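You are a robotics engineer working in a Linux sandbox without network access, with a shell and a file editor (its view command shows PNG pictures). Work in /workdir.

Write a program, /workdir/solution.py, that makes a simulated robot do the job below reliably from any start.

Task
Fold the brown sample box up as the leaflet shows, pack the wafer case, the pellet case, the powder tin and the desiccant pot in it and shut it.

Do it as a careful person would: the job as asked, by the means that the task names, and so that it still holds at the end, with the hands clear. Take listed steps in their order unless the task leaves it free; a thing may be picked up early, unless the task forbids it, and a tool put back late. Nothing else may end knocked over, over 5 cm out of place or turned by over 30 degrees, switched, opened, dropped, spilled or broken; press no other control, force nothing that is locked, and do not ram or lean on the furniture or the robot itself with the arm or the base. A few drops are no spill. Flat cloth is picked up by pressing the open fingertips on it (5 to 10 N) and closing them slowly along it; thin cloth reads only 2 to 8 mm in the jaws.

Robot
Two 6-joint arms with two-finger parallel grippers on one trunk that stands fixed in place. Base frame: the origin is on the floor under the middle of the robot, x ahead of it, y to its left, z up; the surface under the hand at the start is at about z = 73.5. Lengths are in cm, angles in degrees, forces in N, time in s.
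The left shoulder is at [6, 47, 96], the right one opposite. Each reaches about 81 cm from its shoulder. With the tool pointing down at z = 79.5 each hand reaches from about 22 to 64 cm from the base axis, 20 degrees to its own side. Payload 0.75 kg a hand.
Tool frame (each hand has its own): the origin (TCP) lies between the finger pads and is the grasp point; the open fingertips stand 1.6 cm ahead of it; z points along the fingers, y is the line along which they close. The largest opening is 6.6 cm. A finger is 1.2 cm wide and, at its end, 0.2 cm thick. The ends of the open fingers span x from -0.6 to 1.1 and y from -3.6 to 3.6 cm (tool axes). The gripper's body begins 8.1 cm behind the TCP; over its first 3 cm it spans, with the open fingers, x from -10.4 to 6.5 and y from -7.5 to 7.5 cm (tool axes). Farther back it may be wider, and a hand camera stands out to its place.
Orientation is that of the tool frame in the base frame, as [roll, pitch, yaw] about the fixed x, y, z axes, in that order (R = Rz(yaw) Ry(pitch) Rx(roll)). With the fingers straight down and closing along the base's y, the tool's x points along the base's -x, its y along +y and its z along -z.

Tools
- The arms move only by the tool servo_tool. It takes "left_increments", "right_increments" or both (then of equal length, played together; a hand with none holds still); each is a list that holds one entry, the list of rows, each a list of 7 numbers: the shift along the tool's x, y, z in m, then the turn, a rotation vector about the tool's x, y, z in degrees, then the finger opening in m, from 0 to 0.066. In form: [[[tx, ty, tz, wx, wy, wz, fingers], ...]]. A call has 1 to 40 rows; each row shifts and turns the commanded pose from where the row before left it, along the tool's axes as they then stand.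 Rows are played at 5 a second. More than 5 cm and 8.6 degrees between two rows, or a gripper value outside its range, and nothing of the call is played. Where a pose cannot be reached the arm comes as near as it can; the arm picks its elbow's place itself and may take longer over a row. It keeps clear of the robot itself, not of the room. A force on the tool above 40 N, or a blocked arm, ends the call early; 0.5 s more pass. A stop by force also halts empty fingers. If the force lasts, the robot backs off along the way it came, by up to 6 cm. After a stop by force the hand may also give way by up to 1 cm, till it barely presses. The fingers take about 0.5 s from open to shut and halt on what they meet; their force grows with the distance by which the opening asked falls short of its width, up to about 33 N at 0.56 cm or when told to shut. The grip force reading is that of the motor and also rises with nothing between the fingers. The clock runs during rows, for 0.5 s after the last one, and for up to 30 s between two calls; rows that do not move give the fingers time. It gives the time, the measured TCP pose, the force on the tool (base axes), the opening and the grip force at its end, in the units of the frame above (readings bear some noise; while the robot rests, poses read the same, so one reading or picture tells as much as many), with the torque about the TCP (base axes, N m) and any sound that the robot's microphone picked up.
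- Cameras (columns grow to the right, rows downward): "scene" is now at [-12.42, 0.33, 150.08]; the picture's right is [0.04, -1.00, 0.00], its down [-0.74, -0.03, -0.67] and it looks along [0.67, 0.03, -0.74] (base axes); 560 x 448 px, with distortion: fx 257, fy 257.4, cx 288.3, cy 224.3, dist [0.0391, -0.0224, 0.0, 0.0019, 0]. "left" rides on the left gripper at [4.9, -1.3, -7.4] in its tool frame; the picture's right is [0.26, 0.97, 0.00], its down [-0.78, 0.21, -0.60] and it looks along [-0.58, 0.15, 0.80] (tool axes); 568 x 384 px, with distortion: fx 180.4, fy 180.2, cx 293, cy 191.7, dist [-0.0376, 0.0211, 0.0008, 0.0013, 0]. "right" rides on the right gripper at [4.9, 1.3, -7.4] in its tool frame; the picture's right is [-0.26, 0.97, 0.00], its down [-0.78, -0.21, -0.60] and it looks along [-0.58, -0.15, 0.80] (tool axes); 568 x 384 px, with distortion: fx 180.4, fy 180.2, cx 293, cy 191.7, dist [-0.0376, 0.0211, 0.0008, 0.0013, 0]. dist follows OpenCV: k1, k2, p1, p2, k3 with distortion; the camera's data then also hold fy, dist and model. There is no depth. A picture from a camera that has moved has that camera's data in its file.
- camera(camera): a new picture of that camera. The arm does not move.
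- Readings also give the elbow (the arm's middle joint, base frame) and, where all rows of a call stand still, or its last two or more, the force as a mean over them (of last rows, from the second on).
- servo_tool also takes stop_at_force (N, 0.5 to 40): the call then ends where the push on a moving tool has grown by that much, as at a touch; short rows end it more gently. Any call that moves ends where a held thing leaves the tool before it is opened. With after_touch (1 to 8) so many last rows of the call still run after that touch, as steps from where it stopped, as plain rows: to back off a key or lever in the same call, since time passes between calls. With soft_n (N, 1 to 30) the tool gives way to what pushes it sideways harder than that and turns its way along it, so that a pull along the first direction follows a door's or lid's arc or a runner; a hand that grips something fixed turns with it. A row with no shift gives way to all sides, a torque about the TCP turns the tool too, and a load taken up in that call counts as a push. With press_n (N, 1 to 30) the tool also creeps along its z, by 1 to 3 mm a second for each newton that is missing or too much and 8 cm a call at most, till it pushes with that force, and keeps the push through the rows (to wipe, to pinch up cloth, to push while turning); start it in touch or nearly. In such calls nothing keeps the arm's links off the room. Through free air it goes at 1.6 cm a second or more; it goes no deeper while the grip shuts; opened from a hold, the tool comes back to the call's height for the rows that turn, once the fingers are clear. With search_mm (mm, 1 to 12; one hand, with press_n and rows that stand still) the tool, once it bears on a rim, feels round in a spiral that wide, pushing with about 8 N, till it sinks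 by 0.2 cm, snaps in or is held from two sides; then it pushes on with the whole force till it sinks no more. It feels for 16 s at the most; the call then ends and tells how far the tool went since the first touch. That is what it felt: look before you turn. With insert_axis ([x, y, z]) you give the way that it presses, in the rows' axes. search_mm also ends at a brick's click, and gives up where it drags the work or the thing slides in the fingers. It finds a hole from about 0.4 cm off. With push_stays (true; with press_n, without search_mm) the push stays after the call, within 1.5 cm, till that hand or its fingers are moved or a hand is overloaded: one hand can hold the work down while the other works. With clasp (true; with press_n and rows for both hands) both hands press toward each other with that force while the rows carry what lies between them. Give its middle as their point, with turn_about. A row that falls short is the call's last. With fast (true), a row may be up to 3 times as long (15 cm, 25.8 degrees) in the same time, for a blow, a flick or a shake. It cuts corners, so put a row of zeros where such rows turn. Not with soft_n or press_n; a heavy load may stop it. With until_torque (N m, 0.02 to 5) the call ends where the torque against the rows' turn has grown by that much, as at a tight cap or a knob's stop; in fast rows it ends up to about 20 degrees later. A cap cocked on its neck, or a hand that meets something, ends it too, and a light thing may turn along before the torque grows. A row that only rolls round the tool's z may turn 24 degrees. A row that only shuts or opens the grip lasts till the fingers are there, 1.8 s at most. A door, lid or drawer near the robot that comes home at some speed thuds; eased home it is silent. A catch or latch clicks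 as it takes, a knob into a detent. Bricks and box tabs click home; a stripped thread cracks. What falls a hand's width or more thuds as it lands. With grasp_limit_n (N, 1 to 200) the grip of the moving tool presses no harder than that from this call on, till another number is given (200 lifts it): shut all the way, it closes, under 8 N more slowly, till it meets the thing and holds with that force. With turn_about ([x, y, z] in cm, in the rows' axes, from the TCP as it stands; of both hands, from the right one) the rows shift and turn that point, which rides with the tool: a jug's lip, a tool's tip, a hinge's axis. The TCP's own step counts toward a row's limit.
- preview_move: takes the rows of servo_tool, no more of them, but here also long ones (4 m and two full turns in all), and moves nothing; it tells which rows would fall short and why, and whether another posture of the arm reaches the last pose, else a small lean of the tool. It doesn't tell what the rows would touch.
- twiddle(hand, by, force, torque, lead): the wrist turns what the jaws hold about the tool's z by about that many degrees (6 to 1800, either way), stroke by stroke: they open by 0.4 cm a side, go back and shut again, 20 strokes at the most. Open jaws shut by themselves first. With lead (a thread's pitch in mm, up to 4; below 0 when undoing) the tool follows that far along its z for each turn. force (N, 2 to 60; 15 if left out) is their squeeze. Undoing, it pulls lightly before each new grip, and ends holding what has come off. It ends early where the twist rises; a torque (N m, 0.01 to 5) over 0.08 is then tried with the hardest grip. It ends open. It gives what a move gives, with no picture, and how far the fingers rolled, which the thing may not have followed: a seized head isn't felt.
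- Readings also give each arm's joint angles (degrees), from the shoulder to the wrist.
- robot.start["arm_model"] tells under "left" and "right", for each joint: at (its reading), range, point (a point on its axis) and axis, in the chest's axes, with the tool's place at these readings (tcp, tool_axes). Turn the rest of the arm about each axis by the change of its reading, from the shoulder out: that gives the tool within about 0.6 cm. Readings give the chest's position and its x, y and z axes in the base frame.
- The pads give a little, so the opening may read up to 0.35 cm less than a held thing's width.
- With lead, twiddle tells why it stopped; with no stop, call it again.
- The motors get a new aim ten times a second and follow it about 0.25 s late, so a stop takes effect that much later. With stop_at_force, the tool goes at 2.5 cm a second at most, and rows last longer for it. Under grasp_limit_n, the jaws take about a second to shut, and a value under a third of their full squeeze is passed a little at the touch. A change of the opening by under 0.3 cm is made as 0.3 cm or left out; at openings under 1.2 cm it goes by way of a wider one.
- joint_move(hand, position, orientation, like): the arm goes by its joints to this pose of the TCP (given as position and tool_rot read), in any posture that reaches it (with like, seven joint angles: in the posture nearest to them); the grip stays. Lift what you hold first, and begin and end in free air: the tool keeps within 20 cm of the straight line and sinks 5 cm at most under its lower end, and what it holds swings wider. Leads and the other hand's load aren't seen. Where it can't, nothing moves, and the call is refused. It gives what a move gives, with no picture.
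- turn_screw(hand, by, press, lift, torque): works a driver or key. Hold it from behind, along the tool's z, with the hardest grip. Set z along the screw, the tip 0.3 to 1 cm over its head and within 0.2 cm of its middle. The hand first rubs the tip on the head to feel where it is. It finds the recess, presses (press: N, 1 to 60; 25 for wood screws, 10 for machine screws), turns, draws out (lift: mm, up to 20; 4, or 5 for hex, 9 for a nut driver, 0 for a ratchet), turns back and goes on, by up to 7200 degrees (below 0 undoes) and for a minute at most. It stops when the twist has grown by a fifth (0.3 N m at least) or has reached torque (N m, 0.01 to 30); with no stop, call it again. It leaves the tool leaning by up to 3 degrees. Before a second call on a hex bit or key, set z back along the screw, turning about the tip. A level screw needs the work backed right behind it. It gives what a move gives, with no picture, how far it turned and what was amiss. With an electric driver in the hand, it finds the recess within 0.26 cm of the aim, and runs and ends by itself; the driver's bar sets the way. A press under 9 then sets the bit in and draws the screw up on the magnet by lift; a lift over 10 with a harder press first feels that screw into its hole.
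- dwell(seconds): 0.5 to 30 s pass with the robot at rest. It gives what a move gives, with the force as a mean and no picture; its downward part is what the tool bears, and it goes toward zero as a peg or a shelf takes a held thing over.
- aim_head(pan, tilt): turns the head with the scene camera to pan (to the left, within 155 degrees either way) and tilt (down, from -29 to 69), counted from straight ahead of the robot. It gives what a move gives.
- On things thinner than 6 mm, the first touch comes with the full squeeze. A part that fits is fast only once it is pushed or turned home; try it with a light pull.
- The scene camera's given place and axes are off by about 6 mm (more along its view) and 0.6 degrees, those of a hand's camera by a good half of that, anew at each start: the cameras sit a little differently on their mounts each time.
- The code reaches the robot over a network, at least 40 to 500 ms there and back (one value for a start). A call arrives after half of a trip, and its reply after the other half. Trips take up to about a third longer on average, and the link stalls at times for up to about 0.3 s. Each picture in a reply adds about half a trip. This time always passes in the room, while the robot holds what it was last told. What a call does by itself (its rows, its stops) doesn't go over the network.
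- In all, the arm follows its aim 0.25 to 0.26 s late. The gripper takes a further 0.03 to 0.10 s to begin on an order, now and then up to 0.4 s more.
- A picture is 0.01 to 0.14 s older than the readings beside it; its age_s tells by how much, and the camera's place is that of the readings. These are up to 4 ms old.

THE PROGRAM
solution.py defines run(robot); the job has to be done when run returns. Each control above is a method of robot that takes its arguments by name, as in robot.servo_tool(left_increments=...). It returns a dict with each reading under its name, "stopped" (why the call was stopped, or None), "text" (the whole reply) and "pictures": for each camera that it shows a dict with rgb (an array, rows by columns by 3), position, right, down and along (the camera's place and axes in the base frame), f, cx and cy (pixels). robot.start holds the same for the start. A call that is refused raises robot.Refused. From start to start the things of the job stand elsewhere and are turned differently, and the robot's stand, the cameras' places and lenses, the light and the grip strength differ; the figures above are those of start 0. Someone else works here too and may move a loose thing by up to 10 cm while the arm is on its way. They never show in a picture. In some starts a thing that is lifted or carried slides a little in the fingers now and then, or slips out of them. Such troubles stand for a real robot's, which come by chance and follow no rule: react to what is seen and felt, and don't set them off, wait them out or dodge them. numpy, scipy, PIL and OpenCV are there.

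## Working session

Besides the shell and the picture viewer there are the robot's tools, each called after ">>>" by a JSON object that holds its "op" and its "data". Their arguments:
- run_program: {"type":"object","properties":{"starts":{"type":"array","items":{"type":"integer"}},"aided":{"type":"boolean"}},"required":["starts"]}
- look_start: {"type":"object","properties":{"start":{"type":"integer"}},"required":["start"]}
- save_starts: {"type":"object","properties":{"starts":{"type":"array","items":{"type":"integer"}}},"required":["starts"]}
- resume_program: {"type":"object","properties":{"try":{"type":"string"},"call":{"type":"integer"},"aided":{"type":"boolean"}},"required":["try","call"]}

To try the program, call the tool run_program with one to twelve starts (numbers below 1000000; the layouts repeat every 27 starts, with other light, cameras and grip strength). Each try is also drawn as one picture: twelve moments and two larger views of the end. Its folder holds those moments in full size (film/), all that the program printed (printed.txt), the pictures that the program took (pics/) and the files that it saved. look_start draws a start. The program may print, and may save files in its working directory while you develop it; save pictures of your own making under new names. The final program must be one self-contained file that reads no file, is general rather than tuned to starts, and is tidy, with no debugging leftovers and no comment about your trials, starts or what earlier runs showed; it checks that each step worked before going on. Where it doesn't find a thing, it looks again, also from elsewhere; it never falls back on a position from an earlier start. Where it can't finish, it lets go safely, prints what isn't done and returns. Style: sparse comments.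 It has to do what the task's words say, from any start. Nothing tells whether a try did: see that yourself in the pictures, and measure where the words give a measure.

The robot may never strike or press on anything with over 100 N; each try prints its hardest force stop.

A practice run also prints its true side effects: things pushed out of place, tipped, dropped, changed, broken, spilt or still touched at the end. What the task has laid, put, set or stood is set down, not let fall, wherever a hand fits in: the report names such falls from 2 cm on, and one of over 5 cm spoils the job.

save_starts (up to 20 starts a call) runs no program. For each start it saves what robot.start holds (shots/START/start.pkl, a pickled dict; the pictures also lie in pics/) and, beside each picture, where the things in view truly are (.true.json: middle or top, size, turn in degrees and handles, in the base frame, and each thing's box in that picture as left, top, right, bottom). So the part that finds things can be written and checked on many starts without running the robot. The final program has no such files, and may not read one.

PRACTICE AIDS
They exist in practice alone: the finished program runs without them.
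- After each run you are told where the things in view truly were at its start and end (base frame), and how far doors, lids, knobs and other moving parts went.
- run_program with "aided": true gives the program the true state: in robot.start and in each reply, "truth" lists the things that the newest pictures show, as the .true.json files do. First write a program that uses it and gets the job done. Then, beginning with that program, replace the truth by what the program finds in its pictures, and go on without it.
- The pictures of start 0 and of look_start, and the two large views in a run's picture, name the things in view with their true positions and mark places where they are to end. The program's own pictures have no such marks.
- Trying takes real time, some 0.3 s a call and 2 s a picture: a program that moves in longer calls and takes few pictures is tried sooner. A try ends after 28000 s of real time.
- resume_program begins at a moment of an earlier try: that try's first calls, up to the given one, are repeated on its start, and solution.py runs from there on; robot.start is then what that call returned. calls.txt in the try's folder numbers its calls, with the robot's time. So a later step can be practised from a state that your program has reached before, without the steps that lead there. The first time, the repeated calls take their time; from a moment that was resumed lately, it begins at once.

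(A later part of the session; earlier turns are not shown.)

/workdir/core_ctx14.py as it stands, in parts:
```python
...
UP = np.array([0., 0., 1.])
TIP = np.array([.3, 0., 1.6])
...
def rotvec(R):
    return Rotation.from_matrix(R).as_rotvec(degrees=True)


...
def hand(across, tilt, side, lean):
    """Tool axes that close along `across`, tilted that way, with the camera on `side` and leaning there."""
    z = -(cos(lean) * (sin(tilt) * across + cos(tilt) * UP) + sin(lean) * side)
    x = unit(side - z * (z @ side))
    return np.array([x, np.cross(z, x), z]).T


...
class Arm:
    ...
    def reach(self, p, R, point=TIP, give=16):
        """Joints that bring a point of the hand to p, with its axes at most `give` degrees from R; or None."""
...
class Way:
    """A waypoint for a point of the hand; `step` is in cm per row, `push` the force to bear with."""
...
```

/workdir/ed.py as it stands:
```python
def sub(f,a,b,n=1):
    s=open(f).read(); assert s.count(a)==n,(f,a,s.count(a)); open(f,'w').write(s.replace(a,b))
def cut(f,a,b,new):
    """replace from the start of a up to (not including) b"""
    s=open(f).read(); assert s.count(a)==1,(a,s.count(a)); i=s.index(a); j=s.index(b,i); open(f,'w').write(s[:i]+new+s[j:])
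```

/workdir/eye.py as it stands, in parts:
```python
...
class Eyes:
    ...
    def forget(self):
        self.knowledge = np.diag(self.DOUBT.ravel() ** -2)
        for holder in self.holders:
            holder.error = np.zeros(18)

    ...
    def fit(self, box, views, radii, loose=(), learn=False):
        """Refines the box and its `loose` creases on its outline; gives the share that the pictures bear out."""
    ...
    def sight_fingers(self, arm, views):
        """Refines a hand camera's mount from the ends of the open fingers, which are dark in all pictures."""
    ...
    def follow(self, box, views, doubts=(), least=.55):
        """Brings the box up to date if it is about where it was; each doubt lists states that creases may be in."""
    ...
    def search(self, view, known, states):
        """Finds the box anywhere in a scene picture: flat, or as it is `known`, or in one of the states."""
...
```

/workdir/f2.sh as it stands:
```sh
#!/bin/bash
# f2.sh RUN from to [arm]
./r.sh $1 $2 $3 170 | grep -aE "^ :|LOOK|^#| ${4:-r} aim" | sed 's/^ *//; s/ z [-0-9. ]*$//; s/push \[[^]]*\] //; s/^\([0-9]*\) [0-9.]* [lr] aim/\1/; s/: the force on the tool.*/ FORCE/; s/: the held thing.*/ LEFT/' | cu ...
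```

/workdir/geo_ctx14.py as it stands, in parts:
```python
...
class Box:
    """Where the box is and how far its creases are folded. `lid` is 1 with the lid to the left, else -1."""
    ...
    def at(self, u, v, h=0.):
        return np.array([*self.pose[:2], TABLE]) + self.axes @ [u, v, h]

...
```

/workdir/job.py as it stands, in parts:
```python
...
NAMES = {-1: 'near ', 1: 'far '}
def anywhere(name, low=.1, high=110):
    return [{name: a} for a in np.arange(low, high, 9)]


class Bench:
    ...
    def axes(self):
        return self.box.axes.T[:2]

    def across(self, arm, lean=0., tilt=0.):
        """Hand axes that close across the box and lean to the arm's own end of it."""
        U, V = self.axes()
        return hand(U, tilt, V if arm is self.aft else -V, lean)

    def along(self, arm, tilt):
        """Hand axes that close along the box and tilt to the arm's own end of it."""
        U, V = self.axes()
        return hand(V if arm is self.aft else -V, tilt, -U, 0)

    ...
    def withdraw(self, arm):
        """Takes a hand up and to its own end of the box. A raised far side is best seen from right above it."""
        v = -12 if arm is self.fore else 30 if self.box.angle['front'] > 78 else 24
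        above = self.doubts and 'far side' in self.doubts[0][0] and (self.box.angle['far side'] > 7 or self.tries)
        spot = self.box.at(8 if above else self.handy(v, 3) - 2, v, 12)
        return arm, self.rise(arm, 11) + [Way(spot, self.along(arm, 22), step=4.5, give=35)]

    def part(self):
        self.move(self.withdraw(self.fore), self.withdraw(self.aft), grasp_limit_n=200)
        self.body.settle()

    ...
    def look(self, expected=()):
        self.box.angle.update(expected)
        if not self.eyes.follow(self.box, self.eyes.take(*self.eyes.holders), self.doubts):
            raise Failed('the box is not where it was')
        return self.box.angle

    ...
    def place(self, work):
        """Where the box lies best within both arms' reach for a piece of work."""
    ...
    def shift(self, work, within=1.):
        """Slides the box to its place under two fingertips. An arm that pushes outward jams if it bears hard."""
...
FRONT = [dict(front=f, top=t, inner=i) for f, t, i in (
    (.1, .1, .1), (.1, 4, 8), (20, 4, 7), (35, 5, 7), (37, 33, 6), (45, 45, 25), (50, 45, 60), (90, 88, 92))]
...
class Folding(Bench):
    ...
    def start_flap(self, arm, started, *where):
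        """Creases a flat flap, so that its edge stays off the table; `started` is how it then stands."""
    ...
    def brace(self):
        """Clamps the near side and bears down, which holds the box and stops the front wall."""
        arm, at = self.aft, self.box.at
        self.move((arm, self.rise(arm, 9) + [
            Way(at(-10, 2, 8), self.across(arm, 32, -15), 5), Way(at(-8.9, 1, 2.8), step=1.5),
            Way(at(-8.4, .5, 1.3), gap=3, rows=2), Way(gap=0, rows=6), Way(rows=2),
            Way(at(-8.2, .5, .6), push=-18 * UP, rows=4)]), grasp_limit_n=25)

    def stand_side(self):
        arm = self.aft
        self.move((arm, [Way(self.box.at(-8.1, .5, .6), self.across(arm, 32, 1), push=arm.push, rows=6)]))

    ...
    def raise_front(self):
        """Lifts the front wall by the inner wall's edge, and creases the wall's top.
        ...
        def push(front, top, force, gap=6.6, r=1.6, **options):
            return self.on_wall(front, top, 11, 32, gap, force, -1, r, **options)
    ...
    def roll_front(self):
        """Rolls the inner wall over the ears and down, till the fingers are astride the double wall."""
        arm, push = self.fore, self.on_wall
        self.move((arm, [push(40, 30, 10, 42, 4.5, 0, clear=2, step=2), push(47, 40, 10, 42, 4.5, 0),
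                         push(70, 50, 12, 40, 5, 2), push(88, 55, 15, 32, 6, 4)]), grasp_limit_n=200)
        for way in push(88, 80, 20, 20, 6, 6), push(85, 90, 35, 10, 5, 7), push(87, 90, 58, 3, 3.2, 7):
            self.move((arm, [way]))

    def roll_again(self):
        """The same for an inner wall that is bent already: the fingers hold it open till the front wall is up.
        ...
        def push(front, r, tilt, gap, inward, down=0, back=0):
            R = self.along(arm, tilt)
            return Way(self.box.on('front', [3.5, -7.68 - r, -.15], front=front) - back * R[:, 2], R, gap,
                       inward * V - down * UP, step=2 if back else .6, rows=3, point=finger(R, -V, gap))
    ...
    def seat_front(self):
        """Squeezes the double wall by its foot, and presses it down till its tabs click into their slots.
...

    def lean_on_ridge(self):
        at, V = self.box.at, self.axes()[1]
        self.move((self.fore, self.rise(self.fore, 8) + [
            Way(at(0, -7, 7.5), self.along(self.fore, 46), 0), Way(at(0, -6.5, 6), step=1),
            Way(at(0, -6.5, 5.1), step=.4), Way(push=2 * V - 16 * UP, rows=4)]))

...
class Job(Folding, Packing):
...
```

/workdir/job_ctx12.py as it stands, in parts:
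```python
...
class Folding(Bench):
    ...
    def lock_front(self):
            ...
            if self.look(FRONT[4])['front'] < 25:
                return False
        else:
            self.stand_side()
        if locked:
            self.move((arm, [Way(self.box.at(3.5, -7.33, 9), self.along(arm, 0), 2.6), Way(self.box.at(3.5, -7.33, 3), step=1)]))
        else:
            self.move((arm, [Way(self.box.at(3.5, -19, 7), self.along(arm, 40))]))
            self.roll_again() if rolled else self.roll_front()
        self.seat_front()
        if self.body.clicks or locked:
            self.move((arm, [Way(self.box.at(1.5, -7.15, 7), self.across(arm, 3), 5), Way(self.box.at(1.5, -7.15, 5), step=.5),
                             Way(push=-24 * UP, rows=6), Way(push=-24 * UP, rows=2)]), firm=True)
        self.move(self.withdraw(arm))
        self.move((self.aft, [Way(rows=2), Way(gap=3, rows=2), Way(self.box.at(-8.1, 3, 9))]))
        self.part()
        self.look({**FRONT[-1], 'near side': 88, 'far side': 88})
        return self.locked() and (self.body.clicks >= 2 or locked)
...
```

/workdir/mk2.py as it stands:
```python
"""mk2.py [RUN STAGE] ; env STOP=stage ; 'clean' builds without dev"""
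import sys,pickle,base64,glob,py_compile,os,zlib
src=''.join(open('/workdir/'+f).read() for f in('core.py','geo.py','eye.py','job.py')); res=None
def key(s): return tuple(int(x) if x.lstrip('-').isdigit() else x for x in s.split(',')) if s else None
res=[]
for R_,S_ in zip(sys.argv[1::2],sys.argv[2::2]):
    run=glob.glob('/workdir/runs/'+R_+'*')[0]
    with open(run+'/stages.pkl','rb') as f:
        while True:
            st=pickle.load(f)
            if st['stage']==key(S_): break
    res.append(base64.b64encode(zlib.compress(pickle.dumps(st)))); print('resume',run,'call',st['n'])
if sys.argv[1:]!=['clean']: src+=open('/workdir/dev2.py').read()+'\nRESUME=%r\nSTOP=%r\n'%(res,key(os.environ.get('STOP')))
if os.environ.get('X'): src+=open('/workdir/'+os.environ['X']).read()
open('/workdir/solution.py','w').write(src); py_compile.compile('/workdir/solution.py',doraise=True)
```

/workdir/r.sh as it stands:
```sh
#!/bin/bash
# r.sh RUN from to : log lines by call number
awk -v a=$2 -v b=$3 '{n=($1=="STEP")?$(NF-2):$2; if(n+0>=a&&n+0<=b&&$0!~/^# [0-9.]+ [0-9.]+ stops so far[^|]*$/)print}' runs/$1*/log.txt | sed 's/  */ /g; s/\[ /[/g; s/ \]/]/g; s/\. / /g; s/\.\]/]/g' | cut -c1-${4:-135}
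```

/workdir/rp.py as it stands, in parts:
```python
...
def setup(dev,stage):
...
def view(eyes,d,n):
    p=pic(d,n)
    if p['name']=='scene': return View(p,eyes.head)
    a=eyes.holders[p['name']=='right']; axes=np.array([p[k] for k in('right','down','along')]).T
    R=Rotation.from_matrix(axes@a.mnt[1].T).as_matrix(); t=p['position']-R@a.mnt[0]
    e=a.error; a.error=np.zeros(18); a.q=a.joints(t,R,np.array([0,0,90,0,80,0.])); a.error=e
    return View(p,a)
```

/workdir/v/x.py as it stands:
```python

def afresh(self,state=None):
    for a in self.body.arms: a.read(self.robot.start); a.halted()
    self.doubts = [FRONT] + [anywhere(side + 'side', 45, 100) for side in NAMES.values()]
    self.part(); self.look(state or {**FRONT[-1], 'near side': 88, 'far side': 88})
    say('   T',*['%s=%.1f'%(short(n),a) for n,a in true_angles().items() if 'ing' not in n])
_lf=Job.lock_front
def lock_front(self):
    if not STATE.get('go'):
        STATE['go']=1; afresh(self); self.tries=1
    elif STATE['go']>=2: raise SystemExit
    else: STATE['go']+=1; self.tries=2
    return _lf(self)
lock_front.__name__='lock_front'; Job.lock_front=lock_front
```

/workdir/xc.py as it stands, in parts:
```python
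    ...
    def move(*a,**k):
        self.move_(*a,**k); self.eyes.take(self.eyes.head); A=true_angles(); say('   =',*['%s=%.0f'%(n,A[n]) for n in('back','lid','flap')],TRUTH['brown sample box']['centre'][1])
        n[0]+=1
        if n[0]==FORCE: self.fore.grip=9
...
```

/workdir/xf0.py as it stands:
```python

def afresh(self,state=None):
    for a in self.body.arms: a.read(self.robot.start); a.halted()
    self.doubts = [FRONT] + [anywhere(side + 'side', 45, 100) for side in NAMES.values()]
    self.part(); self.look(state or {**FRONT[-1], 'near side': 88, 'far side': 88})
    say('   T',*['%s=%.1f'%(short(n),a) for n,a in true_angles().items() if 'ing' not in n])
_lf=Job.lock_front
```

>>> {"op": "resume_program", "data": {"try": "075_start243", "call": 253, "aided": true}}

```text
start 243: the program ran to its end; ended at 506 s after 21 calls; force stops 0; side effects: none; picture: runs/077_start243/film.png
truly, at the start (base frame, cm): brown sample box middle [45.7, 13.6, 73.6], turned -169.0 degrees; wafer case middle [57.3, 34.9, 74.4], turned 119.0 degrees; brown sample box inside top [45.8, 13.4, 73.8], turned -169.0 degrees; pellet case middle [50.2, 45.5, 74.4], turned 161.0 degrees; powder tin middle [55.1, -35.3, 74.5], turned -173.0 degrees; desiccant pot middle [42.0, -20.1, 74.5], turned 95.0 degrees; brown sample box right front ear middle [33.4, 21.6, 73.6], turned to -0.0 degrees (shut 90.0, open 0.0); brown sample box wall top middle [43.3, 26.1, 73.6], turned to -0.0 degrees (shut 90.0, open 0.0); brown sample box inner wall middle [42.7, 28.8, 73.6], turned to 0.0 degrees (shut 90.0, open 0.0); brown sample box front wall middle [43.8, 23.4, 73.6], turned to -0.0 degrees (shut 90.0, open 0.0); brown sample box right side middle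 [35.4, 11.5, 73.6], turned to -0.0 degrees (shut 90.0, open 0.0); brown sample box right back ear middle [37.3, 1.7, 73.6], turned to 0.0 degrees (shut 90.0, open 0.0); brown sample box right lid wing middle [40.2, -7.8, 73.6], turned to 0.0 degrees (shut 90.0, open 0.0); brown sample box left front ear middle [54.1, 25.6, 73.6], turned to -0.0 degrees (shut 90.0, open 0.0); brown sample box left side middle [56.1, 15.6, 73.6], turned to -0.0 degrees (shut 90.0, open 0.0); brown sample box lid middle [49.5, -5.7, 73.6], turned to 0.0 degrees (shut 90.0, open 0.0)
truly, at the end (base frame, cm): brown sample box middle [41.7, 6.4, 73.6], turned -175.0 degrees; wafer case middle [57.3, 34.9, 74.4], turned 119.0 degrees; brown sample box inside top [41.7, 6.2, 73.8], turned -175.0 degrees; pellet case middle [50.2, 45.5, 74.4], turned 161.0 degrees; powder tin middle [55.1, -35.3, 74.5], turned -173.0 degrees; desiccant pot middle [41.8, -35.1, 74.5], turned 77.0 degrees; brown sample box wall top middle [41.0, 13.7, 78.5], turned to 86.9 degrees (shut 90.0, open 0.0); brown sample box front wall middle [41.0, 14.0, 76.1], turned to 89.4 degrees (shut 90.0, open 0.0); brown sample box inner wall middle [41.1, 13.3, 76.1], turned to 92.3 degrees (shut 90.0, open 0.0); brown sample box left front ear middle [46.3, 14.1, 76.1], turned to 89.6 degrees (shut 90.0, open 0.0); brown sample box lid flap middle [44.1, -22.2, 73.7], turned to 0.2 degrees (shut 90.0, open 0.0); brown sample box right side middle [33.6, 5.7, 76.1], turned to 91.0 degrees (shut 90.0, open 0.0); brown sample box right lid wing middle [33.9, -14.3, 73.7], turned to 1.4 degrees (shut 90.0, open 0.0); brown sample box lid middle [43.4, -13.2, 73.7], turned to -0.2 degrees (shut 90.0, open 0.0); brown sample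 box left side middle [49.8, 7.1, 76.1], turned to 89.1 degrees (shut 90.0, open 0.0); brown sample box left lid wing middle [52.9, -12.7, 73.7], turned to 0.3 degrees (shut 90.0, open 0.0)
truly, parts that move: brown sample box right front ear turns from 90 (shut) to 0 (open) degrees: -0 at the start, -30.3 to 152.1 on the way, 89.6 at the end; brown sample box wall top turns from 90 (shut) to 0 (open) degrees: -0 at the start, -0 to 86.9 on the way, 86.9 at the end; brown sample box inner wall turns from 90 (shut) to 0 (open) degrees: 0 at the start, 0 to 108.1 on the way, 92.3 at the end; brown sample box front wall turns from 90 (shut) to 0 (open) degrees: -0 at the start, -0.2 to 90.7 on the way, 89.4 at the end; brown sample box right side turns from 90 (shut) to 0 (open) degrees: -0 at the start, -0 to 148.5 on the way, 91 at the end; brown sample box right back ear turns from 90 (shut) to 0 (open) degrees: 0 at the start, -30.2 to 159.8 on the way, 81 at the end; brown sample box right lid wing turns from 90 (shut) to 0 (open) degrees: 0 at the start, 0 to 1.4 on the way, 1.4 at the end; brown sample box left front ear turns from 90 (shut) to 0 (open) degrees: -0 at the start, -19.9 to 153.9 on the way, 89.6 at the end
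```

```bash
cd /workdir; grep -a "   T" runs/077*/log.txt; ./f2.sh 077 0 400 l | cut -c1-150
```

```text
   T front=89.6 top=75.8 inner=103.1 back=0.2 lid=-0.2 flap=0.2 nS=90.8 nFE=89.6 nBE=84.4 fS=88.5 fFE=89.6 fBE=77.4
170 [-0.38 -12 12] err [-0.09 -0.02 0.14] F [8 -4 -2] gap 3.42 0.1 => front=90 top=76 inner=103 nS=91 nFE=90 nBE=84 fS=88 fFE=90 fBE=77
LOOK 175 3 0.61 [41.7 6 5.4] d [0.1 0.1 0.4] front=89/90 top=88/76 inner=92/103 nS=89/91 nFE=84/90 fS=88/88 fFE=81/90
176 [3.5 -19 10] err [-0.21 -0.18 -0.32] F [2 -0 2] gap 3.42 0.0 => back=4 nS=88 nBE=81 => back=0 nS=90
179 [3.5 -7.33 3] err [-0.23 -0.11 -0.53] F [-1 2 3] gap 2.62 0.0
180 [3.5 -6.8 0.9] err [0.08 -0.21 -0.44] F [-5 6 3] gap 2.91 0.1
181 [3.5 -7.33 1.7] err [0.05 -0.38 -0.95] F [3 0 -9] gap 0.82 32.4 => inner=105
# 182 487.4 heard: click, click
182 [3.5 -7.33 0.8] err [0.1 -0.43 -0.54] F [-2 4 22] gap 0.87 14.2 => top=80 inner=101
183 [3.5 -7.33 8] err [-0.09 -0.39 -0.8] F [0 0 -4] gap 2.84 0.1
184 [1.5 -7.15 5] err [-0.13 0.04 -0.03] F [-1 0 28] gap 5.02 0.0 => top=87 inner=92
185 [-0.55 -12 12] err [-0.32 -0.19 -0.44] F [8 -4 -3] gap 5.03 0.1
187 [-0.55 -12 12] err [-0.36 -0.21 -0.38] F [4 -4 -1] gap 5.03 0.1
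LOOK 190 3 0.61 [41.7 6.5 5.6] d [0 0.1 0.6] front=89/89 top=88/87 inner=92/92 nS=86/91 nFE=84/90 fS=89/89 fFE=81/90
```

```bash
cd /workdir && cat xf0.py > v/x.py; cat >> v/x.py <<'E'
def lock_front(self):
    afresh(self); arm=self.fore
    self.move((arm, [Way(self.box.at(3.5, -19, 10), self.along(arm, 32))]))
    self.brace(); self.stand_side()
    self.move((arm, [Way(self.box.at(1.5, -7.15, 9), self.across(arm, 3), 5)]))
    self.move((arm, [Way(self.box.at(1.5, -7.15, 7), self.across(arm, 3), 5),
                             Way(self.box.at(1.5, -7.15, 5), step=.5),
                             Way(push=-24 * UP, rows=6), Way(push=-24 * UP, rows=2)]), firm=True)
    self.move(self.withdraw(arm))
    self.move((self.aft, [Way(rows=2), Way(gap=3, rows=2), Way(self.box.at(-8.1, 3, 9))]))
    self.part(); self.look(); raise SystemExit
lock_front.__name__='lock_front'; Job.lock_front=lock_front
E
STOP=fold_wing,1 X=v/x.py python3 mk2.py 076_start243 lock_front; cat rp.py
```

```text
resume /workdir/runs/076_start243 call 169
"""offline replay of a clean run's pictures with a dev run's calibration"""
import sys,pickle,json,glob,numpy as np
from PIL import Image
src=''.join(open('/workdir/'+f).read() for f in('core.py','geo.py','eye.py','job.py'))
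exec(src)
np.set_printoptions(precision=2,suppress=True,linewidth=200)
def loadall(f):
    out=[]
    with open(f,'rb') as h:
        while True:
            try: out.append(pickle.load(h))
            except EOFError: return out
def pic(d,n):
    f=glob.glob('%s/pics/%03d_*.png'%(d,n))[0]
    p=json.load(open(f[:-3]+'json')); p['rgb']=np.array(Image.open(f).convert('RGB')); p['position']=np.array(p['position']); p['name']=f.split('_')[-1][:-4]
    return p
class B: pass
def setup(dev,stage):
    st=[s for s in loadall(dev+'/stages.pkl') if s['stage']==stage][0]
    body=B(); body.robot=None; body.arms=[]
    for v in st['arms']:
        a=Arm.__new__(Arm); vars(a).update(v); body.arms.append(a)
    eyes=Eyes(body); eyes.head.error=st['head']
    vs=loadall(dev+'/views.pkl'); nums=sorted(int(f.split('/')[-1][:3]) for f in glob.glob(dev+'/pics/*.png') if not f.split('/')[-1].startswith('000'))
    for v,n in zip(vs,nums):
        v['pic']=n
        if v['name']!='scene':
            a=body.arms[v['name']=='right']; a.q=v['q']; a.mnt=View(pic(dev,n),a).mount
    return st,eyes,vs
def view(eyes,d,n):
    p=pic(d,n)
    if p['name']=='scene': return View(p,eyes.head)
    a=eyes.holders[p['name']=='right']; axes=np.array([p[k] for k in('right','down','along')]).T
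    R=Rotation.from_matrix(axes@a.mnt[1].T).as_matrix(); t=p['position']-R@a.mnt[0]
    e=a.error; a.error=np.zeros(18); a.q=a.joints(t,R,np.array([0,0,90,0,80,0.])); a.error=e
    return View(p,a)
```

>>> {"op": "resume_program", "data": {"try": "075_start243", "call": 253, "aided": true}}

```text
start 243: the program ran to its end; ended at 493 s after 17 calls; force stops 0; side effects: none; picture: runs/078_start243/film.png
truly, at the start (base frame, cm): brown sample box middle [45.7, 13.6, 73.6], turned -169.0 degrees; wafer case middle [57.3, 34.9, 74.4], turned 119.0 degrees; brown sample box inside top [45.8, 13.4, 73.8], turned -169.0 degrees; pellet case middle [50.2, 45.5, 74.4], turned 161.0 degrees; powder tin middle [55.1, -35.3, 74.5], turned -173.0 degrees; desiccant pot middle [42.0, -20.1, 74.5], turned 95.0 degrees; brown sample box right front ear middle [33.4, 21.6, 73.6], turned to -0.0 degrees (shut 90.0, open 0.0); brown sample box wall top middle [43.3, 26.1, 73.6], turned to -0.0 degrees (shut 90.0, open 0.0); brown sample box inner wall middle [42.7, 28.8, 73.6], turned to 0.0 degrees (shut 90.0, open 0.0); brown sample box front wall middle [43.8, 23.4, 73.6], turned to -0.0 degrees (shut 90.0, open 0.0); brown sample box right side middle [35.4, 11.5, 73.6], turned to -0.0 degrees (shut 90.0, open 0.0); brown sample box right back ear middle [37.3, 1.7, 73.6], turned to 0.0 degrees (shut 90.0, open 0.0); brown sample box right lid wing middle [40.2, -7.8, 73.6], turned to 0.0 degrees (shut 90.0, open 0.0); brown sample box left front ear middle [54.1, 25.6, 73.6], turned to -0.0 degrees (shut 90.0, open 0.0); brown sample box left side middle [56.1, 15.6, 73.6], turned to -0.0 degrees (shut 90.0, open 0.0); brown sample box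 lid middle [49.5, -5.7, 73.6], turned to 0.0 degrees (shut 90.0, open 0.0)
truly, at the end (base frame, cm): brown sample box middle [41.7, 6.3, 73.6], turned -175.0 degrees; wafer case middle [57.3, 34.9, 74.4], turned 119.0 degrees; brown sample box inside top [41.7, 6.1, 73.8], turned -175.0 degrees; pellet case middle [50.2, 45.5, 74.4], turned 161.0 degrees; powder tin middle [55.1, -35.3, 74.5], turned -173.0 degrees; desiccant pot middle [41.8, -35.1, 74.5], turned 77.0 degrees; brown sample box wall top middle [41.0, 13.6, 78.5], turned to 87.0 degrees (shut 90.0, open 0.0); brown sample box front wall middle [41.0, 13.9, 76.1], turned to 89.4 degrees (shut 90.0, open 0.0); brown sample box inner wall middle [41.1, 13.2, 76.1], turned to 92.1 degrees (shut 90.0, open 0.0); brown sample box left front ear middle [46.3, 14.0, 76.1], turned to 89.6 degrees (shut 90.0, open 0.0); brown sample box lid flap middle [44.1, -22.3, 73.7], turned to 0.2 degrees (shut 90.0, open 0.0); brown sample box right side middle [33.6, 5.6, 76.1], turned to 90.9 degrees (shut 90.0, open 0.0); brown sample box right lid wing middle [33.9, -14.4, 73.7], turned to 1.4 degrees (shut 90.0, open 0.0); brown sample box lid middle [43.4, -13.3, 73.7], turned to -0.2 degrees (shut 90.0, open 0.0); brown sample box left side middle [49.8, 7.0, 76.1], turned to 89.1 degrees (shut 90.0, open 0.0); brown sample box left lid wing middle [52.9, -12.8, 73.7], turned to 0.3 degrees (shut 90.0, open 0.0)
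truly, parts that move: brown sample box right front ear turns from 90 (shut) to 0 (open) degrees: -0 at the start, -0 to 89.9 on the way, 89.6 at the end; brown sample box wall top turns from 90 (shut) to 0 (open) degrees: -0 at the start, -0 to 87 on the way, 87 at the end; brown sample box inner wall turns from 90 (shut) to 0 (open) degrees: 0 at the start, 0 to 103.6 on the way, 92.1 at the end; brown sample box front wall turns from 90 (shut) to 0 (open) degrees: -0 at the start, -0 to 90.2 on the way, 89.4 at the end; brown sample box right side turns from 90 (shut) to 0 (open) degrees: -0 at the start, -0 to 90.9 on the way, 90.9 at the end; brown sample box right back ear turns from 90 (shut) to 0 (open) degrees: 0 at the start, 0 to 81 on the way, 81 at the end; brown sample box right lid wing turns from 90 (shut) to 0 (open) degrees: 0 at the start, 0 to 1.4 on the way, 1.4 at the end; brown sample box left front ear turns from 90 (shut) to 0 (open) degrees: -0 at the start, -0 to 90 on the way, 89.6 at the end
```

```bash
cd /workdir; ./f2.sh 078 0 400 l | cut -c1-150; sed -n '/^class Eyes/,$p' eye.py | head -120
```

```text
170 [-0.38 -12 12] err [-0.09 -0.02 0.14] F [8 -4 -2] gap 3.42 0.1 => front=90 top=76 inner=103 nS=91 nFE=78 nBE=84 fS=88 fFE=90 fBE=77
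LOOK 175 3 0.61 [41.7 6 5.4] d [0.1 0.1 0.4] front=89/90 top=88/76 inner=92/103 nS=89/91 nFE=84/90 fS=88/88 fFE=81/90
176 [3.5 -19 10] err [-0.11 -0.16 -0.32] F [1 -1 3] gap 3.42 0.1 => nFE=90 => back=4 nS=88 nBE=81 => back=0 nS=91
179 [1.5 -7.15 9] err [-0.23 -0.11 -0.36] F [-7 6 -0] gap 5.02 0.0
# 180 483.0 heard: click, click
180 [1.5 -7.15 5] err [0.03 -0.05 -0.02] F [3 -2 31] gap 5.0 0.1 => top=87 inner=92
181 [-0.55 -12 12] err [-0.05 -0.09 -0.39] F [7 -4 -2] gap 5.02 0.1
183 [-0.55 -12 12] err [-0.14 -0.12 -0.44] F [5 -3 -3] gap 5.02 0.0
LOOK 186 3 0.61 [41.7 6.4 5.6] d [0 0.1 0.6] front=89/89 top=88/87 inner=92/92 nS=87/91 nFE=84/90 fS=89/89 fFE=81/90
class Eyes:
    """Follows the box in the pictures, and learns the errors of the arms and cameras from the flat blank."""

    DOUBT = np.tile([1, 1, 1, 3, 3, 3, .35, .35, .35, .35, .35, .35, .5, .5, .5, .4, .4, .4], (3, 1))
    DOUBT[2, 6:12] = .7
    JITTER = np.array([.05, .05, .05, .1, .1, .1, .4])

    def __init__(self, body):
        self.robot, self.head = body.robot, Head()
        self.holders = [*body.arms, self.head]
        self.forget()

    def forget(self):
        self.knowledge = np.diag(self.DOUBT.ravel() ** -2)
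        for holder in self.holders:
            holder.error = np.zeros(18)

    def take(self, *holders):
        return [View(self.robot.camera(camera=h.name)['pictures'][h.name], h) for h in holders]

    def fit(self, box, views, radii, loose=(), learn=False):
        """Refines the box and its `loose` creases on its outline; gives the share that the pictures bear out."""
        n = 3 + len(CREASES)
        angles = np.array([box.angle[name] for name in CREASES])
        x = start = np.r_[box.pose, angles, np.ravel([h.error for h in self.holders])]
        doubt = np.where(angles == 0, 1e-3, [5 if name in loose else .5 for name in CREASES])
        prior = block_diag(np.diag(np.r_[5, 5, 10, doubt] ** -2), self.knowledge * (1 if learn else 1e6))
        for radius in radii:
            H, g, seen = prior.copy(), prior @ (start - x), np.zeros(2)
            for view in views:
                compared = view.outline(box, radius)
                if compared is None:
                    continue
                offset, weight, by_box, by_camera, due, met = compared
                A = np.zeros((len(offset), len(x) + 1))
                A[:, :n], A[:, -1] = by_box, offset
                if learn:
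                    first = n + 18 * self.holders.index(view.holder)
                    A[:, first:first + 18] = by_camera @ view.sensitivity()
                C = np.c_[by_camera, np.ones(len(offset))] * self.JITTER
                WA, WC = A.T * weight, C.T * weight
                M = WA @ A - WA @ C @ np.linalg.solve(WC @ C + np.eye(7), WC @ A)
                H, g, seen = H + M[:-1, :-1], g + M[:-1, -1], seen + [(due & met).sum(), due.sum()]
            x = x + np.linalg.solve(H, g)
            box.pose = x[:3]
            box.angle.update(zip(CREASES, np.where(angles == 0, 0, x[3:n])))
            if learn:
                for holder, error in zip(self.holders, x[n:].reshape(3, 18)):
                    holder.error = error
                for view in views:
                    view.aim()
        if learn:
            self.knowledge = np.linalg.inv(np.linalg.inv(H)[n:, n:])
        return seen[0] / (seen[1] + 20)

    def sight_fingers(self, arm, views):
        """Refines a hand camera's mount from the ends of the open fingers, which are dark in all pictures."""
        view, light = views[0], np.max([v.rgb.mean(2) for v in views], 0)
        p, R = arm.place(view.q)
        x, z = np.meshgrid(np.arange(-.9, 1.6, .03), np.arange(-.5, 3.5, .03))
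        for y in -3.3, 3.3:
            dark = view.sample(light, view.project(p + np.stack([x, 0 * x + y, z], -1) @ R.T)) < .5
            end = z[dark].max(initial=0)
            if not .3 < end < 3.3:
                continue
            seen = np.array([x[dark & (z > end - .5)].mean(), y, end])
            ray = seen - R.T @ (view.eye - p)
            across = np.eye(3) - np.outer(unit(ray), unit(ray))
            H, first = np.zeros((3, 54)), 18 * self.holders.index(arm) + 6
            H[:, first:first + 6] = across @ np.c_[np.eye(3), np.radians(np.cross(np.eye(3), ray)).T] / .04
            self.knowledge = self.knowledge + H.T @ H
            change = np.linalg.solve(self.knowledge, H.T @ across @ (TIP + [0, y, 0] - seen) / .04)
            for holder, error in zip(self.holders, change.reshape(3, 18)):
                holder.error = holder.error + error
            view.aim()
            p, R = arm.place(view.q)

    def choose(self, box, views, states):
        """The state in which the box covers the card in the pictures best; the first one if in doubt."""
        moving = [n for n in PANELS if set(states[0]) & set(lineage(n))]
        score = np.r_[2., np.zeros(len(states) - 1)]
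        for view in views:
            rays, area = view.grid(box.at(0, 0))
            free = ~box.hides(view.eye, rays, set(PANELS) - set(moving))
            rays, area = rays[free], area[free]
            score += [area @ box.hides(view.eye, rays, moving, **state) for state in states]
        return states[score.argmax()]

    def refine(self, near, views, doubts, angle):
        """The best fit that one state out of each doubt leads to, and the share that the pictures bear out."""
        box, loose = Box(*near.pose, near.lid), [name for states in doubts for name in states[0]]
        for radii in (2, 1.2, .7), (1.2, .7, .4, .25):
            box.angle = dict(angle)
            for states in doubts:
                box.angle.update(self.choose(box, views, states))
            share = self.fit(box, views, radii, loose)
        return box, share

    def follow(self, box, views, doubts=(), least=.55):
        """Brings the box up to date if it is about where it was; each doubt lists states that creases may be in."""
        new = Box(*box.pose, box.lid, box.angle)
        self.fit(new, views, (3, 2, 1.2), [name for states in doubts for name in states[0]])
        doubts = [[{name: box.angle[name] for name in states[0]}] + states for states in doubts]
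        new, share = self.refine(new, views, doubts, box.angle)
        for states in doubts[:1]:      # a flap that leans towards the cameras looks much like one that leans away
            name = next(iter(states[0]))
            others = [state for state in states if abs(state[name] - new.angle[name]) > 40]
            rival, rival_share = self.refine(new, views, [others, *doubts[1:]], box.angle) if others else (new, 0)
            if rival_share > share and abs(rival.angle[name] - new.angle[name]) > 30:
                new, share = rival, rival_share
        if share > least:
            box.pose, box.angle = new.pose, new.angle
        return share > least

    def search(self, view, known, states):
        """Finds the box anywhere in a scene picture: flat, or as it is `known`, or in one of the states."""
        rays, area = view.grid(np.array([45., 0, TABLE]), 62)
        spots = view.eye + rays * ((TABLE - view.eye[2]) / rays[:, 2:])
        count, labels, stats, _ = cv2.connectedComponentsWithStats((view.sort > 0).astype(np.uint8))
        pixel = view.project(spots).round().astype(int)
```

```bash
cd /workdir && cat > ev8.py <<'E'
from rp import *
dev='runs/076_start243'; d='runs/075_start243'
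st,eyes,vs=setup(dev,('lock_front',)); E0=[h.error.copy() for h in eyes.holders]
box0=Box(*st['box']['pose'],-1,st['box']['angle'])
eyes.forget(); sc=view(eyes,d,4); box=eyes.search(sc,None,[]); eyes.follow(box,[sc])
ns=[6,7,9,11,13,14,17,18,20,21,24,25,27,28,30,31]
views=[view(eyes,d,n) for n in ns]; sc=view(eyes,d,34); eyes.follow(box,[sc],[],.8); views.append(sc)
print('share',eyes.fit(box,views,(4,3,2,1.2,.7,.4,.25,.25),learn=True))
for a in eyes.holders[:2]: eyes.sight_fingers(a,[v for v in views if v.holder is a])
E1=[h.error.copy() for h in eyes.holders]
a=eyes.holders[0]; U,V=box0.axes.T[:2]
for p,R in((box0.at(3.5,-7.33,1),hand(-V,0,-U,0)),(box0.at(1.5,-7.15,5),hand(U,0,-V,3))):
    a.error=E1[0]; a.aim=st['arms'][0]['aim']; q=a.reach(p,R); P,S=a.place(q,E0[0]); print('tip off',(P+S@TIP-p)@box0.axes,rotvec(S@R.T)@box0.axes)
for E in E0,E1:
    for h,e in zip(eyes.holders,E): h.error=e
    for n,state in((250,FRONT[1]),(262,FRONT[4]),(286,FRONT[-1]),(307,FRONT[-1]),(325,FRONT[5]),(353,FRONT[5]),(379,FRONT[5])):
        if n==250: b=Box(*box0.pose,-1,dict(box0.angle))
        b.angle.update(state); D=[FRONT]+[anywhere(s+'side',45,100) for s in NAMES.values()]
        ok=eyes.follow(b,[view(eyes,d,n+k) for k in range(3)],D); print(n,ok,b.pose,[round(b.angle[k]) for k in('front','top','inner','near side','far side')])
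E
python3 ev8.py
```

```text
share 0.9830570902394107
tip off [-0.12  0.53  0.23] [-1.83  0.59 -0.67]
tip off [-0.12  0.5   0.25] [-1.82  0.62 -0.62]
250 True [41.83  5.36  5.22] [3, 2, 6, 82, 71]
262 True [42.72  5.6   5.38] [49, 45, 26, 56, 80]
286 True [41.98  5.52  5.23] [85, 88, 92, 88, 79]
307 True [41.9   5.95  5.16] [54, 39, 57, 86, 53]
325 True [42.45  3.29  2.3 ] [50, 41, 26, 77, 61]
353 True [42.92  3.46  1.92] [52, 44, 30, 79, 65]
379 True [43.38  3.22  0.77] [52, 36, 57, 77, 50]
250 True [41.66  5.8   5.5 ] [0, 2, 7, 75, 75]
262 True [41.72  6.02  5.05] [50, 43, 21, 81, 75]
286 True [41.75  6.06  5.49] [89, 88, 92, 90, 88]
307 True [41.73  6.23  4.94] [52, 44, 58, 72, 76]
325 True [42.4   3.75  2.69] [49, 43, 31, 75, 75]
353 True [42.85  3.84  2.09] [51, 38, 58, 75, 75]
379 True [43.28  3.7   0.88] [52, 38, 58, 77, 75]
```

```bash
cd /workdir && python3 - <<'E'
from ed import *
cut('job.py',"    def lock_front(self):","    def lean_on_ridge(self):",'''    def lock_front(self):
        """A double wall that stands by itself has its tabs over their slots, and only needs its ridge pressed."""
        arm, at, locked = self.fore, self.box.at, self.locked()
        self.doubts = [FRONT] + [anywhere(side + 'side', 45, 100) for side in NAMES.values()]
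        if self.box.angle['front'] < 12:
            self.shift('walls', 1.5)
            if not self.start_flap(arm, FRONT[1], (0, -13.2), (0, -1), (-1, 0), 4.6, 42):
                return False
        self.move((arm, [Way(at(3.5, -19, 10), self.along(arm, 32))]))
        self.brace()
        rolled = self.tries > 0 and self.box.angle['top'] + self.box.angle['inner'] > 70
        if self.box.angle['top'] < 20 and not rolled:
            self.raise_front()
            if self.look(FRONT[4])['front'] < 25:
                return False
        else:
            self.stand_side()
        if locked:
            self.move((arm, [Way(at(1.5, -7.15, 9), self.across(arm, 3), 5)]))
        else:
            self.roll_again() if rolled else self.roll_front()
            self.seat_front()
        if self.body.clicks or locked:
            self.move((arm, [Way(at(1.5, -7.15, 7), self.across(arm, 3), 5), Way(at(1.5, -7.15, 5), step=.5),
                             Way(push=-24 * UP, rows=6), Way(push=-24 * UP, rows=2)]), firm=True)
        self.move(self.withdraw(arm))
        self.move((self.aft, [Way(rows=2), Way(gap=3, rows=2), Way(at(-8.1, 3, 9))]))
        self.part()
        self.look({**FRONT[-1], 'near side': 88, 'far side': 88})
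        return self.locked() and (self.body.clicks >= 2 or locked)

''')
sub('job.py',"""            self.roll_again() if rolled else self.roll_front()
""","""            (self.roll_again if rolled else self.roll_front)()
""")
sub('job.py',"""        arm, push = self.fore, self.on_wall
        self.move((arm, [push(40, 30,""","""        arm, push = self.fore, self.on_wall
        self.move((arm, [Way(self.box.at(3.5, -19, 7), self.along(arm, 40))]))
        self.move((arm, [push(40, 30,""")
E
grep -n "def at" -A4 geo.py; for f in runs/0[4-7]*/log.txt; do n=$(grep -ac "STEP lock_front" $f); [ $n -gt 0 ] && echo -n "$(echo $f | cut -d/ -f2):$n "; done; echo; python3 - <<'E'
import glob
for d in sorted(glob.glob('/workdir/runs/0[5-7]*')):
    if glob.glob(d+'/log.txt'): continue
    L=[l.split()[-1] for l in open(d+'/calls.txt')]
    # gaps between looks
    g=[];n=0
    for c in L:
        if c=='camera':
            if n: g.append(n)
            n=0
        else: n+=1
    print(d[-12:],len(L),'long gaps',[x for x in g if x>=17])
E
```

```text
50:    def at(self, u, v, h=0.):
51-        return np.array([*self.pose[:2], TABLE]) + self.axes @ [u, v, h]
52-
53-    def frames(self, **angles):
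54-        """For each panel, the axes and origin that take its part of the flat blank into the room."""
042_start54:1 042_start58:1 042_start66:6 042_start75:7 042_start77:5 042_start79:1 043_start77:1 044_start66:1 045_start109:1 045_start110:1 045_start111:1 045_start113:2 045_start114:1 045_start116:1 045_start117:7 045_start118:2 045_start119:1 045_start121:2 045_start122:1 045_start123:7 049_start123:2 050_start117:1 051_start135:1 051_start139:2 051_start142:1 051_start147:1 051_start151:1 051_start152:1 051_start153:2 051_start154:1 051_start155:1 051_start156:1 051_start157:1 051_start158:1 053_start163:1 054_start163:2 055_start163:1 056_start163:1 057_start163:2 058_start163:1 059_start163:1 064_start221:1 064_start238:1 076_start243:1 076_start270:1 076_start297:1 076_start324:1 077_start243:1 
052_start160 401 long gaps []
052_start161 388 long gaps [22]
052_start162 408 long gaps []
052_start163 339 long gaps [20, 20, 20, 20]
052_start167 406 long gaps []
052_start168 408 long gaps [18]
052_start170 424 long gaps []
052_start171 404 long gaps []
052_start174 452 long gaps [18]
052_start177 387 long gaps []
052_start185 423 long gaps [21]
052_start186 445 long gaps []
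060_start190 428 long gaps []
060_start191 400 long gaps []
060_start192 395 long gaps []
060_start193 398 long gaps [17]
060_start196 409 long gaps []
060_start199 330 long gaps []
060_start200 405 long gaps []
060_start202 334 long gaps []
060_start203 379 long gaps [17]
060_start205 497 long gaps []
060_start207 431 long gaps [18, 17]
060_start212 450 long gaps []
063_start216 485 long gaps [17]
063_start218 584 long gaps []
063_start221 510 long gaps []
063_start222 453 long gaps []
063_start224 501 long gaps [18]
063_start225 399 long gaps []
063_start226 404 long gaps []
063_start228 443 long gaps [18]
063_start229 420 long gaps [18]
063_start233 444 long gaps []
063_start237 404 long gaps []
063_start238 150 long gaps []
065_start221 426 long gaps []
075_start243 396 long gaps [20, 17, 24, 22, 22, 24]
075_start245 416 long gaps []
075_start248 416 long gaps [17]
075_start250 417 long gaps []
075_start253 460 long gaps [18]
075_start255 384 long gaps [18]
075_start257 502 long gaps [17]
075_start260 509 long gaps []
075_start262 488 long gaps []
075_start264 411 long gaps [17]
075_start265 390 long gaps [17]
075_start268 422 long gaps []
```

```bash
cd /workdir && cat xf0.py > v/x.py; cat >> v/x.py <<'E'
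def lock_front(self):
    if not STATE.get('go'):
        STATE['go']=1; afresh(self); arm=self.fore; at=self.box.at
        self.move((arm, [Way(at(3.5, -19, 10), self.along(arm, 32))]))
        self.brace(); self.stand_side()
        self.move((arm, [Way(at(3.5, -5.5, 9), self.along(arm, 0), 0), Way(at(3.5,-5.5,4),step=1), Way(at(3.5,-9.3,4),step=.5), Way(at(3.5,-9,9),step=1)]),firm=True)
        self.move(self.withdraw(arm))
        self.move((self.aft, [Way(rows=2), Way(gap=3, rows=2), Way(self.box.at(-8.1, 3, 9))]))
        self.part(); self.look({**FRONT[-1], 'near side': 88, 'far side': 88}); self.tries=1
    elif STATE['go']>=2: raise SystemExit
    else: STATE['go']+=1; self.tries=2
    return _lf(self)
lock_front.__name__='lock_front'; Job.lock_front=lock_front
E
STOP=fold_wing,1 X=v/x.py python3 mk2.py 076_start243 lock_front
```

```text
resume /workdir/runs/076_start243 call 169
```

>>> {"op": "resume_program", "data": {"try": "075_start243", "call": 253, "aided": true}}

```text
start 243: the program ran to its end; ended at 525 s after 27 calls; force stops 0; side effects: none; picture: runs/079_start243/film.png
truly, at the start (base frame, cm): brown sample box middle [45.7, 13.6, 73.6], turned -169.0 degrees; wafer case middle [57.3, 34.9, 74.4], turned 119.0 degrees; brown sample box inside top [45.8, 13.4, 73.8], turned -169.0 degrees; pellet case middle [50.2, 45.5, 74.4], turned 161.0 degrees; powder tin middle [55.1, -35.3, 74.5], turned -173.0 degrees; desiccant pot middle [42.0, -20.1, 74.5], turned 95.0 degrees; brown sample box right front ear middle [33.4, 21.6, 73.6], turned to -0.0 degrees (shut 90.0, open 0.0); brown sample box wall top middle [43.3, 26.1, 73.6], turned to -0.0 degrees (shut 90.0, open 0.0); brown sample box inner wall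 middle [42.7, 28.8, 73.6], turned to 0.0 degrees (shut 90.0, open 0.0); brown sample box front wall middle [43.8, 23.4, 73.6], turned to -0.0 degrees (shut 90.0, open 0.0); brown sample box right side middle [35.4, 11.5, 73.6], turned to -0.0 degrees (shut 90.0, open 0.0); brown sample box right back ear middle [37.3, 1.7, 73.6], turned to 0.0 degrees (shut 90.0, open 0.0); brown sample box right lid wing middle [40.2, -7.8, 73.6], turned to 0.0 degrees (shut 90.0, open 0.0); brown sample box left front ear middle [54.1, 25.6, 73.6], turned to -0.0 degrees (shut 90.0, open 0.0); brown sample box left side middle [56.1, 15.6, 73.6], turned to -0.0 degrees (shut 90.0, open 0.0); brown sample box lid middle [49.5, -5.7, 73.6], turned to 0.0 degrees (shut 90.0, open 0.0)
truly, at the end (base frame, cm): brown sample box middle [41.2, 7.1, 73.6], turned -172.0 degrees; wafer case middle [57.3, 34.9, 74.4], turned 119.0 degrees; brown sample box inside top [41.3, 6.9, 73.8], turned -172.0 degrees; pellet case middle [50.2, 45.5, 74.4], turned 161.0 degrees; powder tin middle [55.1, -35.3, 74.5], turned -173.0 degrees; desiccant pot middle [41.8, -35.1, 74.5], turned 77.0 degrees; brown sample box wall top middle [40.2, 14.4, 78.5], turned to 86.9 degrees (shut 90.0, open 0.0); brown sample box front wall middle [40.1, 14.7, 76.1], turned to 89.4 degrees (shut 90.0, open 0.0); brown sample box inner wall middle [40.2, 14.0, 76.1], turned to 92.2 degrees (shut 90.0, open 0.0); brown sample box left front ear middle [45.4, 15.1, 76.1], turned to 89.6 degrees (shut 90.0, open 0.0); brown sample box lid flap middle [45.4, -21.3, 73.7], turned to 0.2 degrees (shut 90.0, open 0.0); brown sample box right lid wing middle [34.7, -14.0, 73.7], turned to 1.4 degrees (shut 90.0, open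 0.0); brown sample box left side middle [49.3, 8.3, 76.1], turned to 89.1 degrees (shut 90.0, open 0.0); brown sample box lid middle [44.1, -12.3, 73.7], turned to -0.1 degrees (shut 90.0, open 0.0); brown sample box right side middle [33.2, 5.9, 76.1], turned to 90.5 degrees (shut 90.0, open 0.0); brown sample box left lid wing middle [53.6, -11.2, 73.7], turned to 0.3 degrees (shut 90.0, open 0.0)
truly, parts that move: brown sample box right front ear turns from 90 (shut) to 0 (open) degrees: -0 at the start, -0 to 89.9 on the way, 89.6 at the end; brown sample box wall top turns from 90 (shut) to 0 (open) degrees: -0 at the start, -0 to 87.1 on the way, 86.9 at the end; brown sample box inner wall turns from 90 (shut) to 0 (open) degrees: 0 at the start, 0 to 103.5 on the way, 92.2 at the end; brown sample box front wall turns from 90 (shut) to 0 (open) degrees: -0 at the start, -0 to 90.5 on the way, 89.4 at the end; brown sample box right side turns from 90 (shut) to 0 (open) degrees: -0 at the start, -0 to 90.8 on the way, 90.5 at the end; brown sample box right back ear turns from 90 (shut) to 0 (open) degrees: 0 at the start, 0 to 81 on the way, 81 at the end; brown sample box right lid wing turns from 90 (shut) to 0 (open) degrees: 0 at the start, 0 to 1.5 on the way, 1.4 at the end; brown sample box left front ear turns from 90 (shut) to 0 (open) degrees: -0 at the start, -0 to 90.4 on the way, 89.6 at the end
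```

```bash
cd /workdir; ./f2.sh 079 176 400 l | cut -c1-160
```

```text
176 [3.5 -19 10] err [-0.21 -0.15 -0.28] F [0 0 2] gap 3.42 0.1 => nFE=90 => back=4 nS=88 nBE=81 => back=0 nS=90
179 [3.5 -9 9] err [-0.03 -0.18 -0.69] F [0 0 -5] gap 0.0 25.9
180 [-0.53 -12 12] err [0.13 -0.11 -0.35] F [6 -4 -1] gap 0.0 25.7
182 [-0.53 -12 12] err [-0.01 -0.15 -0.36] F [5 -4 -2] gap 0.0 25.6
LOOK 185 3 0.66 [41.4 7.1 8.7] d [0.1 0.1 0.7] front=89/90 top=88/76 inner=92/103 nS=85/90 nFE=84/90 fS=89/88 fFE=81/90
186 [3.5 -19 10] err [0.07 -0.14 -0.35] F [3 -0 0] gap 0.0 25.5 => back=4 nS=88 => back=0 nS=90
189 [1.5 -7.15 9] err [-0.11 -0.16 -0.28] F [-6 6 0] gap 5.0 0.0
# 190 514.8 heard: click, click
190 [1.5 -7.15 5] err [0.07 -0.02 -0.06] F [6 -3 35] gap 5.0 0.1 => top=87 inner=92
191 [0.46 -12 12] err [0.03 -0.11 -0.49] F [7 -3 -2] gap 5.0 0.1
193 [0.46 -12 12] err [-0 -0.12 -0.35] F [4 -3 -2] gap 5.0 0.1
LOOK 196 3 0.62 [41.3 7.2 9] d [0.1 0.1 1] front=89/89 top=88/87 inner=92/92 nS=86/90 nFE=84/90 fS=89/89 fFE=81/90
```

```bash
cd /workdir && python3 mk2.py clean && awk 'length>120' solution.py | head -3; diff final_v4.py solution.py; cp solution.py final_v5.py; for f in core geo eye job; do cp $f.py ${f}_v5.py; done
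```

```text
1093a1094
>         self.move((arm, [Way(self.box.at(3.5, -19, 7), self.along(arm, 40))]))
1141c1142,1143
<         arm, locked = self.fore, self.locked()
---
>         """A double wall that stands by itself has its tabs over their slots, and only needs its ridge pressed."""
>         arm, at, locked = self.fore, self.box.at, self.locked()
1147c1149
<         self.move((arm, [Way(self.box.at(3.5, -19, 10), self.along(arm, 32))]))
---
>         self.move((arm, [Way(at(3.5, -19, 10), self.along(arm, 32))]))
1157,1160c1159
<             self.move((arm, [Way(self.box.at(3.5, -7.33, 9), self.along(arm, 0), 2.6),
<                              Way(self.box.at(3.5, -7.33, 3), step=1)]))
<         elif rolled:
<             self.roll_again()
---
>             self.move((arm, [Way(at(1.5, -7.15, 9), self.across(arm, 3), 5)]))
1162,1164c1161,1162
<             self.move((arm, [Way(self.box.at(3.5, -19, 7), self.along(arm, 40))]))
<             self.roll_front()
<         self.seat_front()
---
>             (self.roll_again if rolled else self.roll_front)()
>             self.seat_front()
1166,1167c1164
<             self.move((arm, [Way(self.box.at(1.5, -7.15, 7), self.across(arm, 3), 5),
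<                              Way(self.box.at(1.5, -7.15, 5), step=.5),
---
>             self.move((arm, [Way(at(1.5, -7.15, 7), self.across(arm, 3), 5), Way(at(1.5, -7.15, 5), step=.5),
1170c1167
<         self.move((self.aft, [Way(rows=2), Way(gap=3, rows=2), Way(self.box.at(-8.1, 3, 9))]))
---
>         self.move((self.aft, [Way(rows=2), Way(gap=3, rows=2), Way(at(-8.1, 3, 9))]))
```

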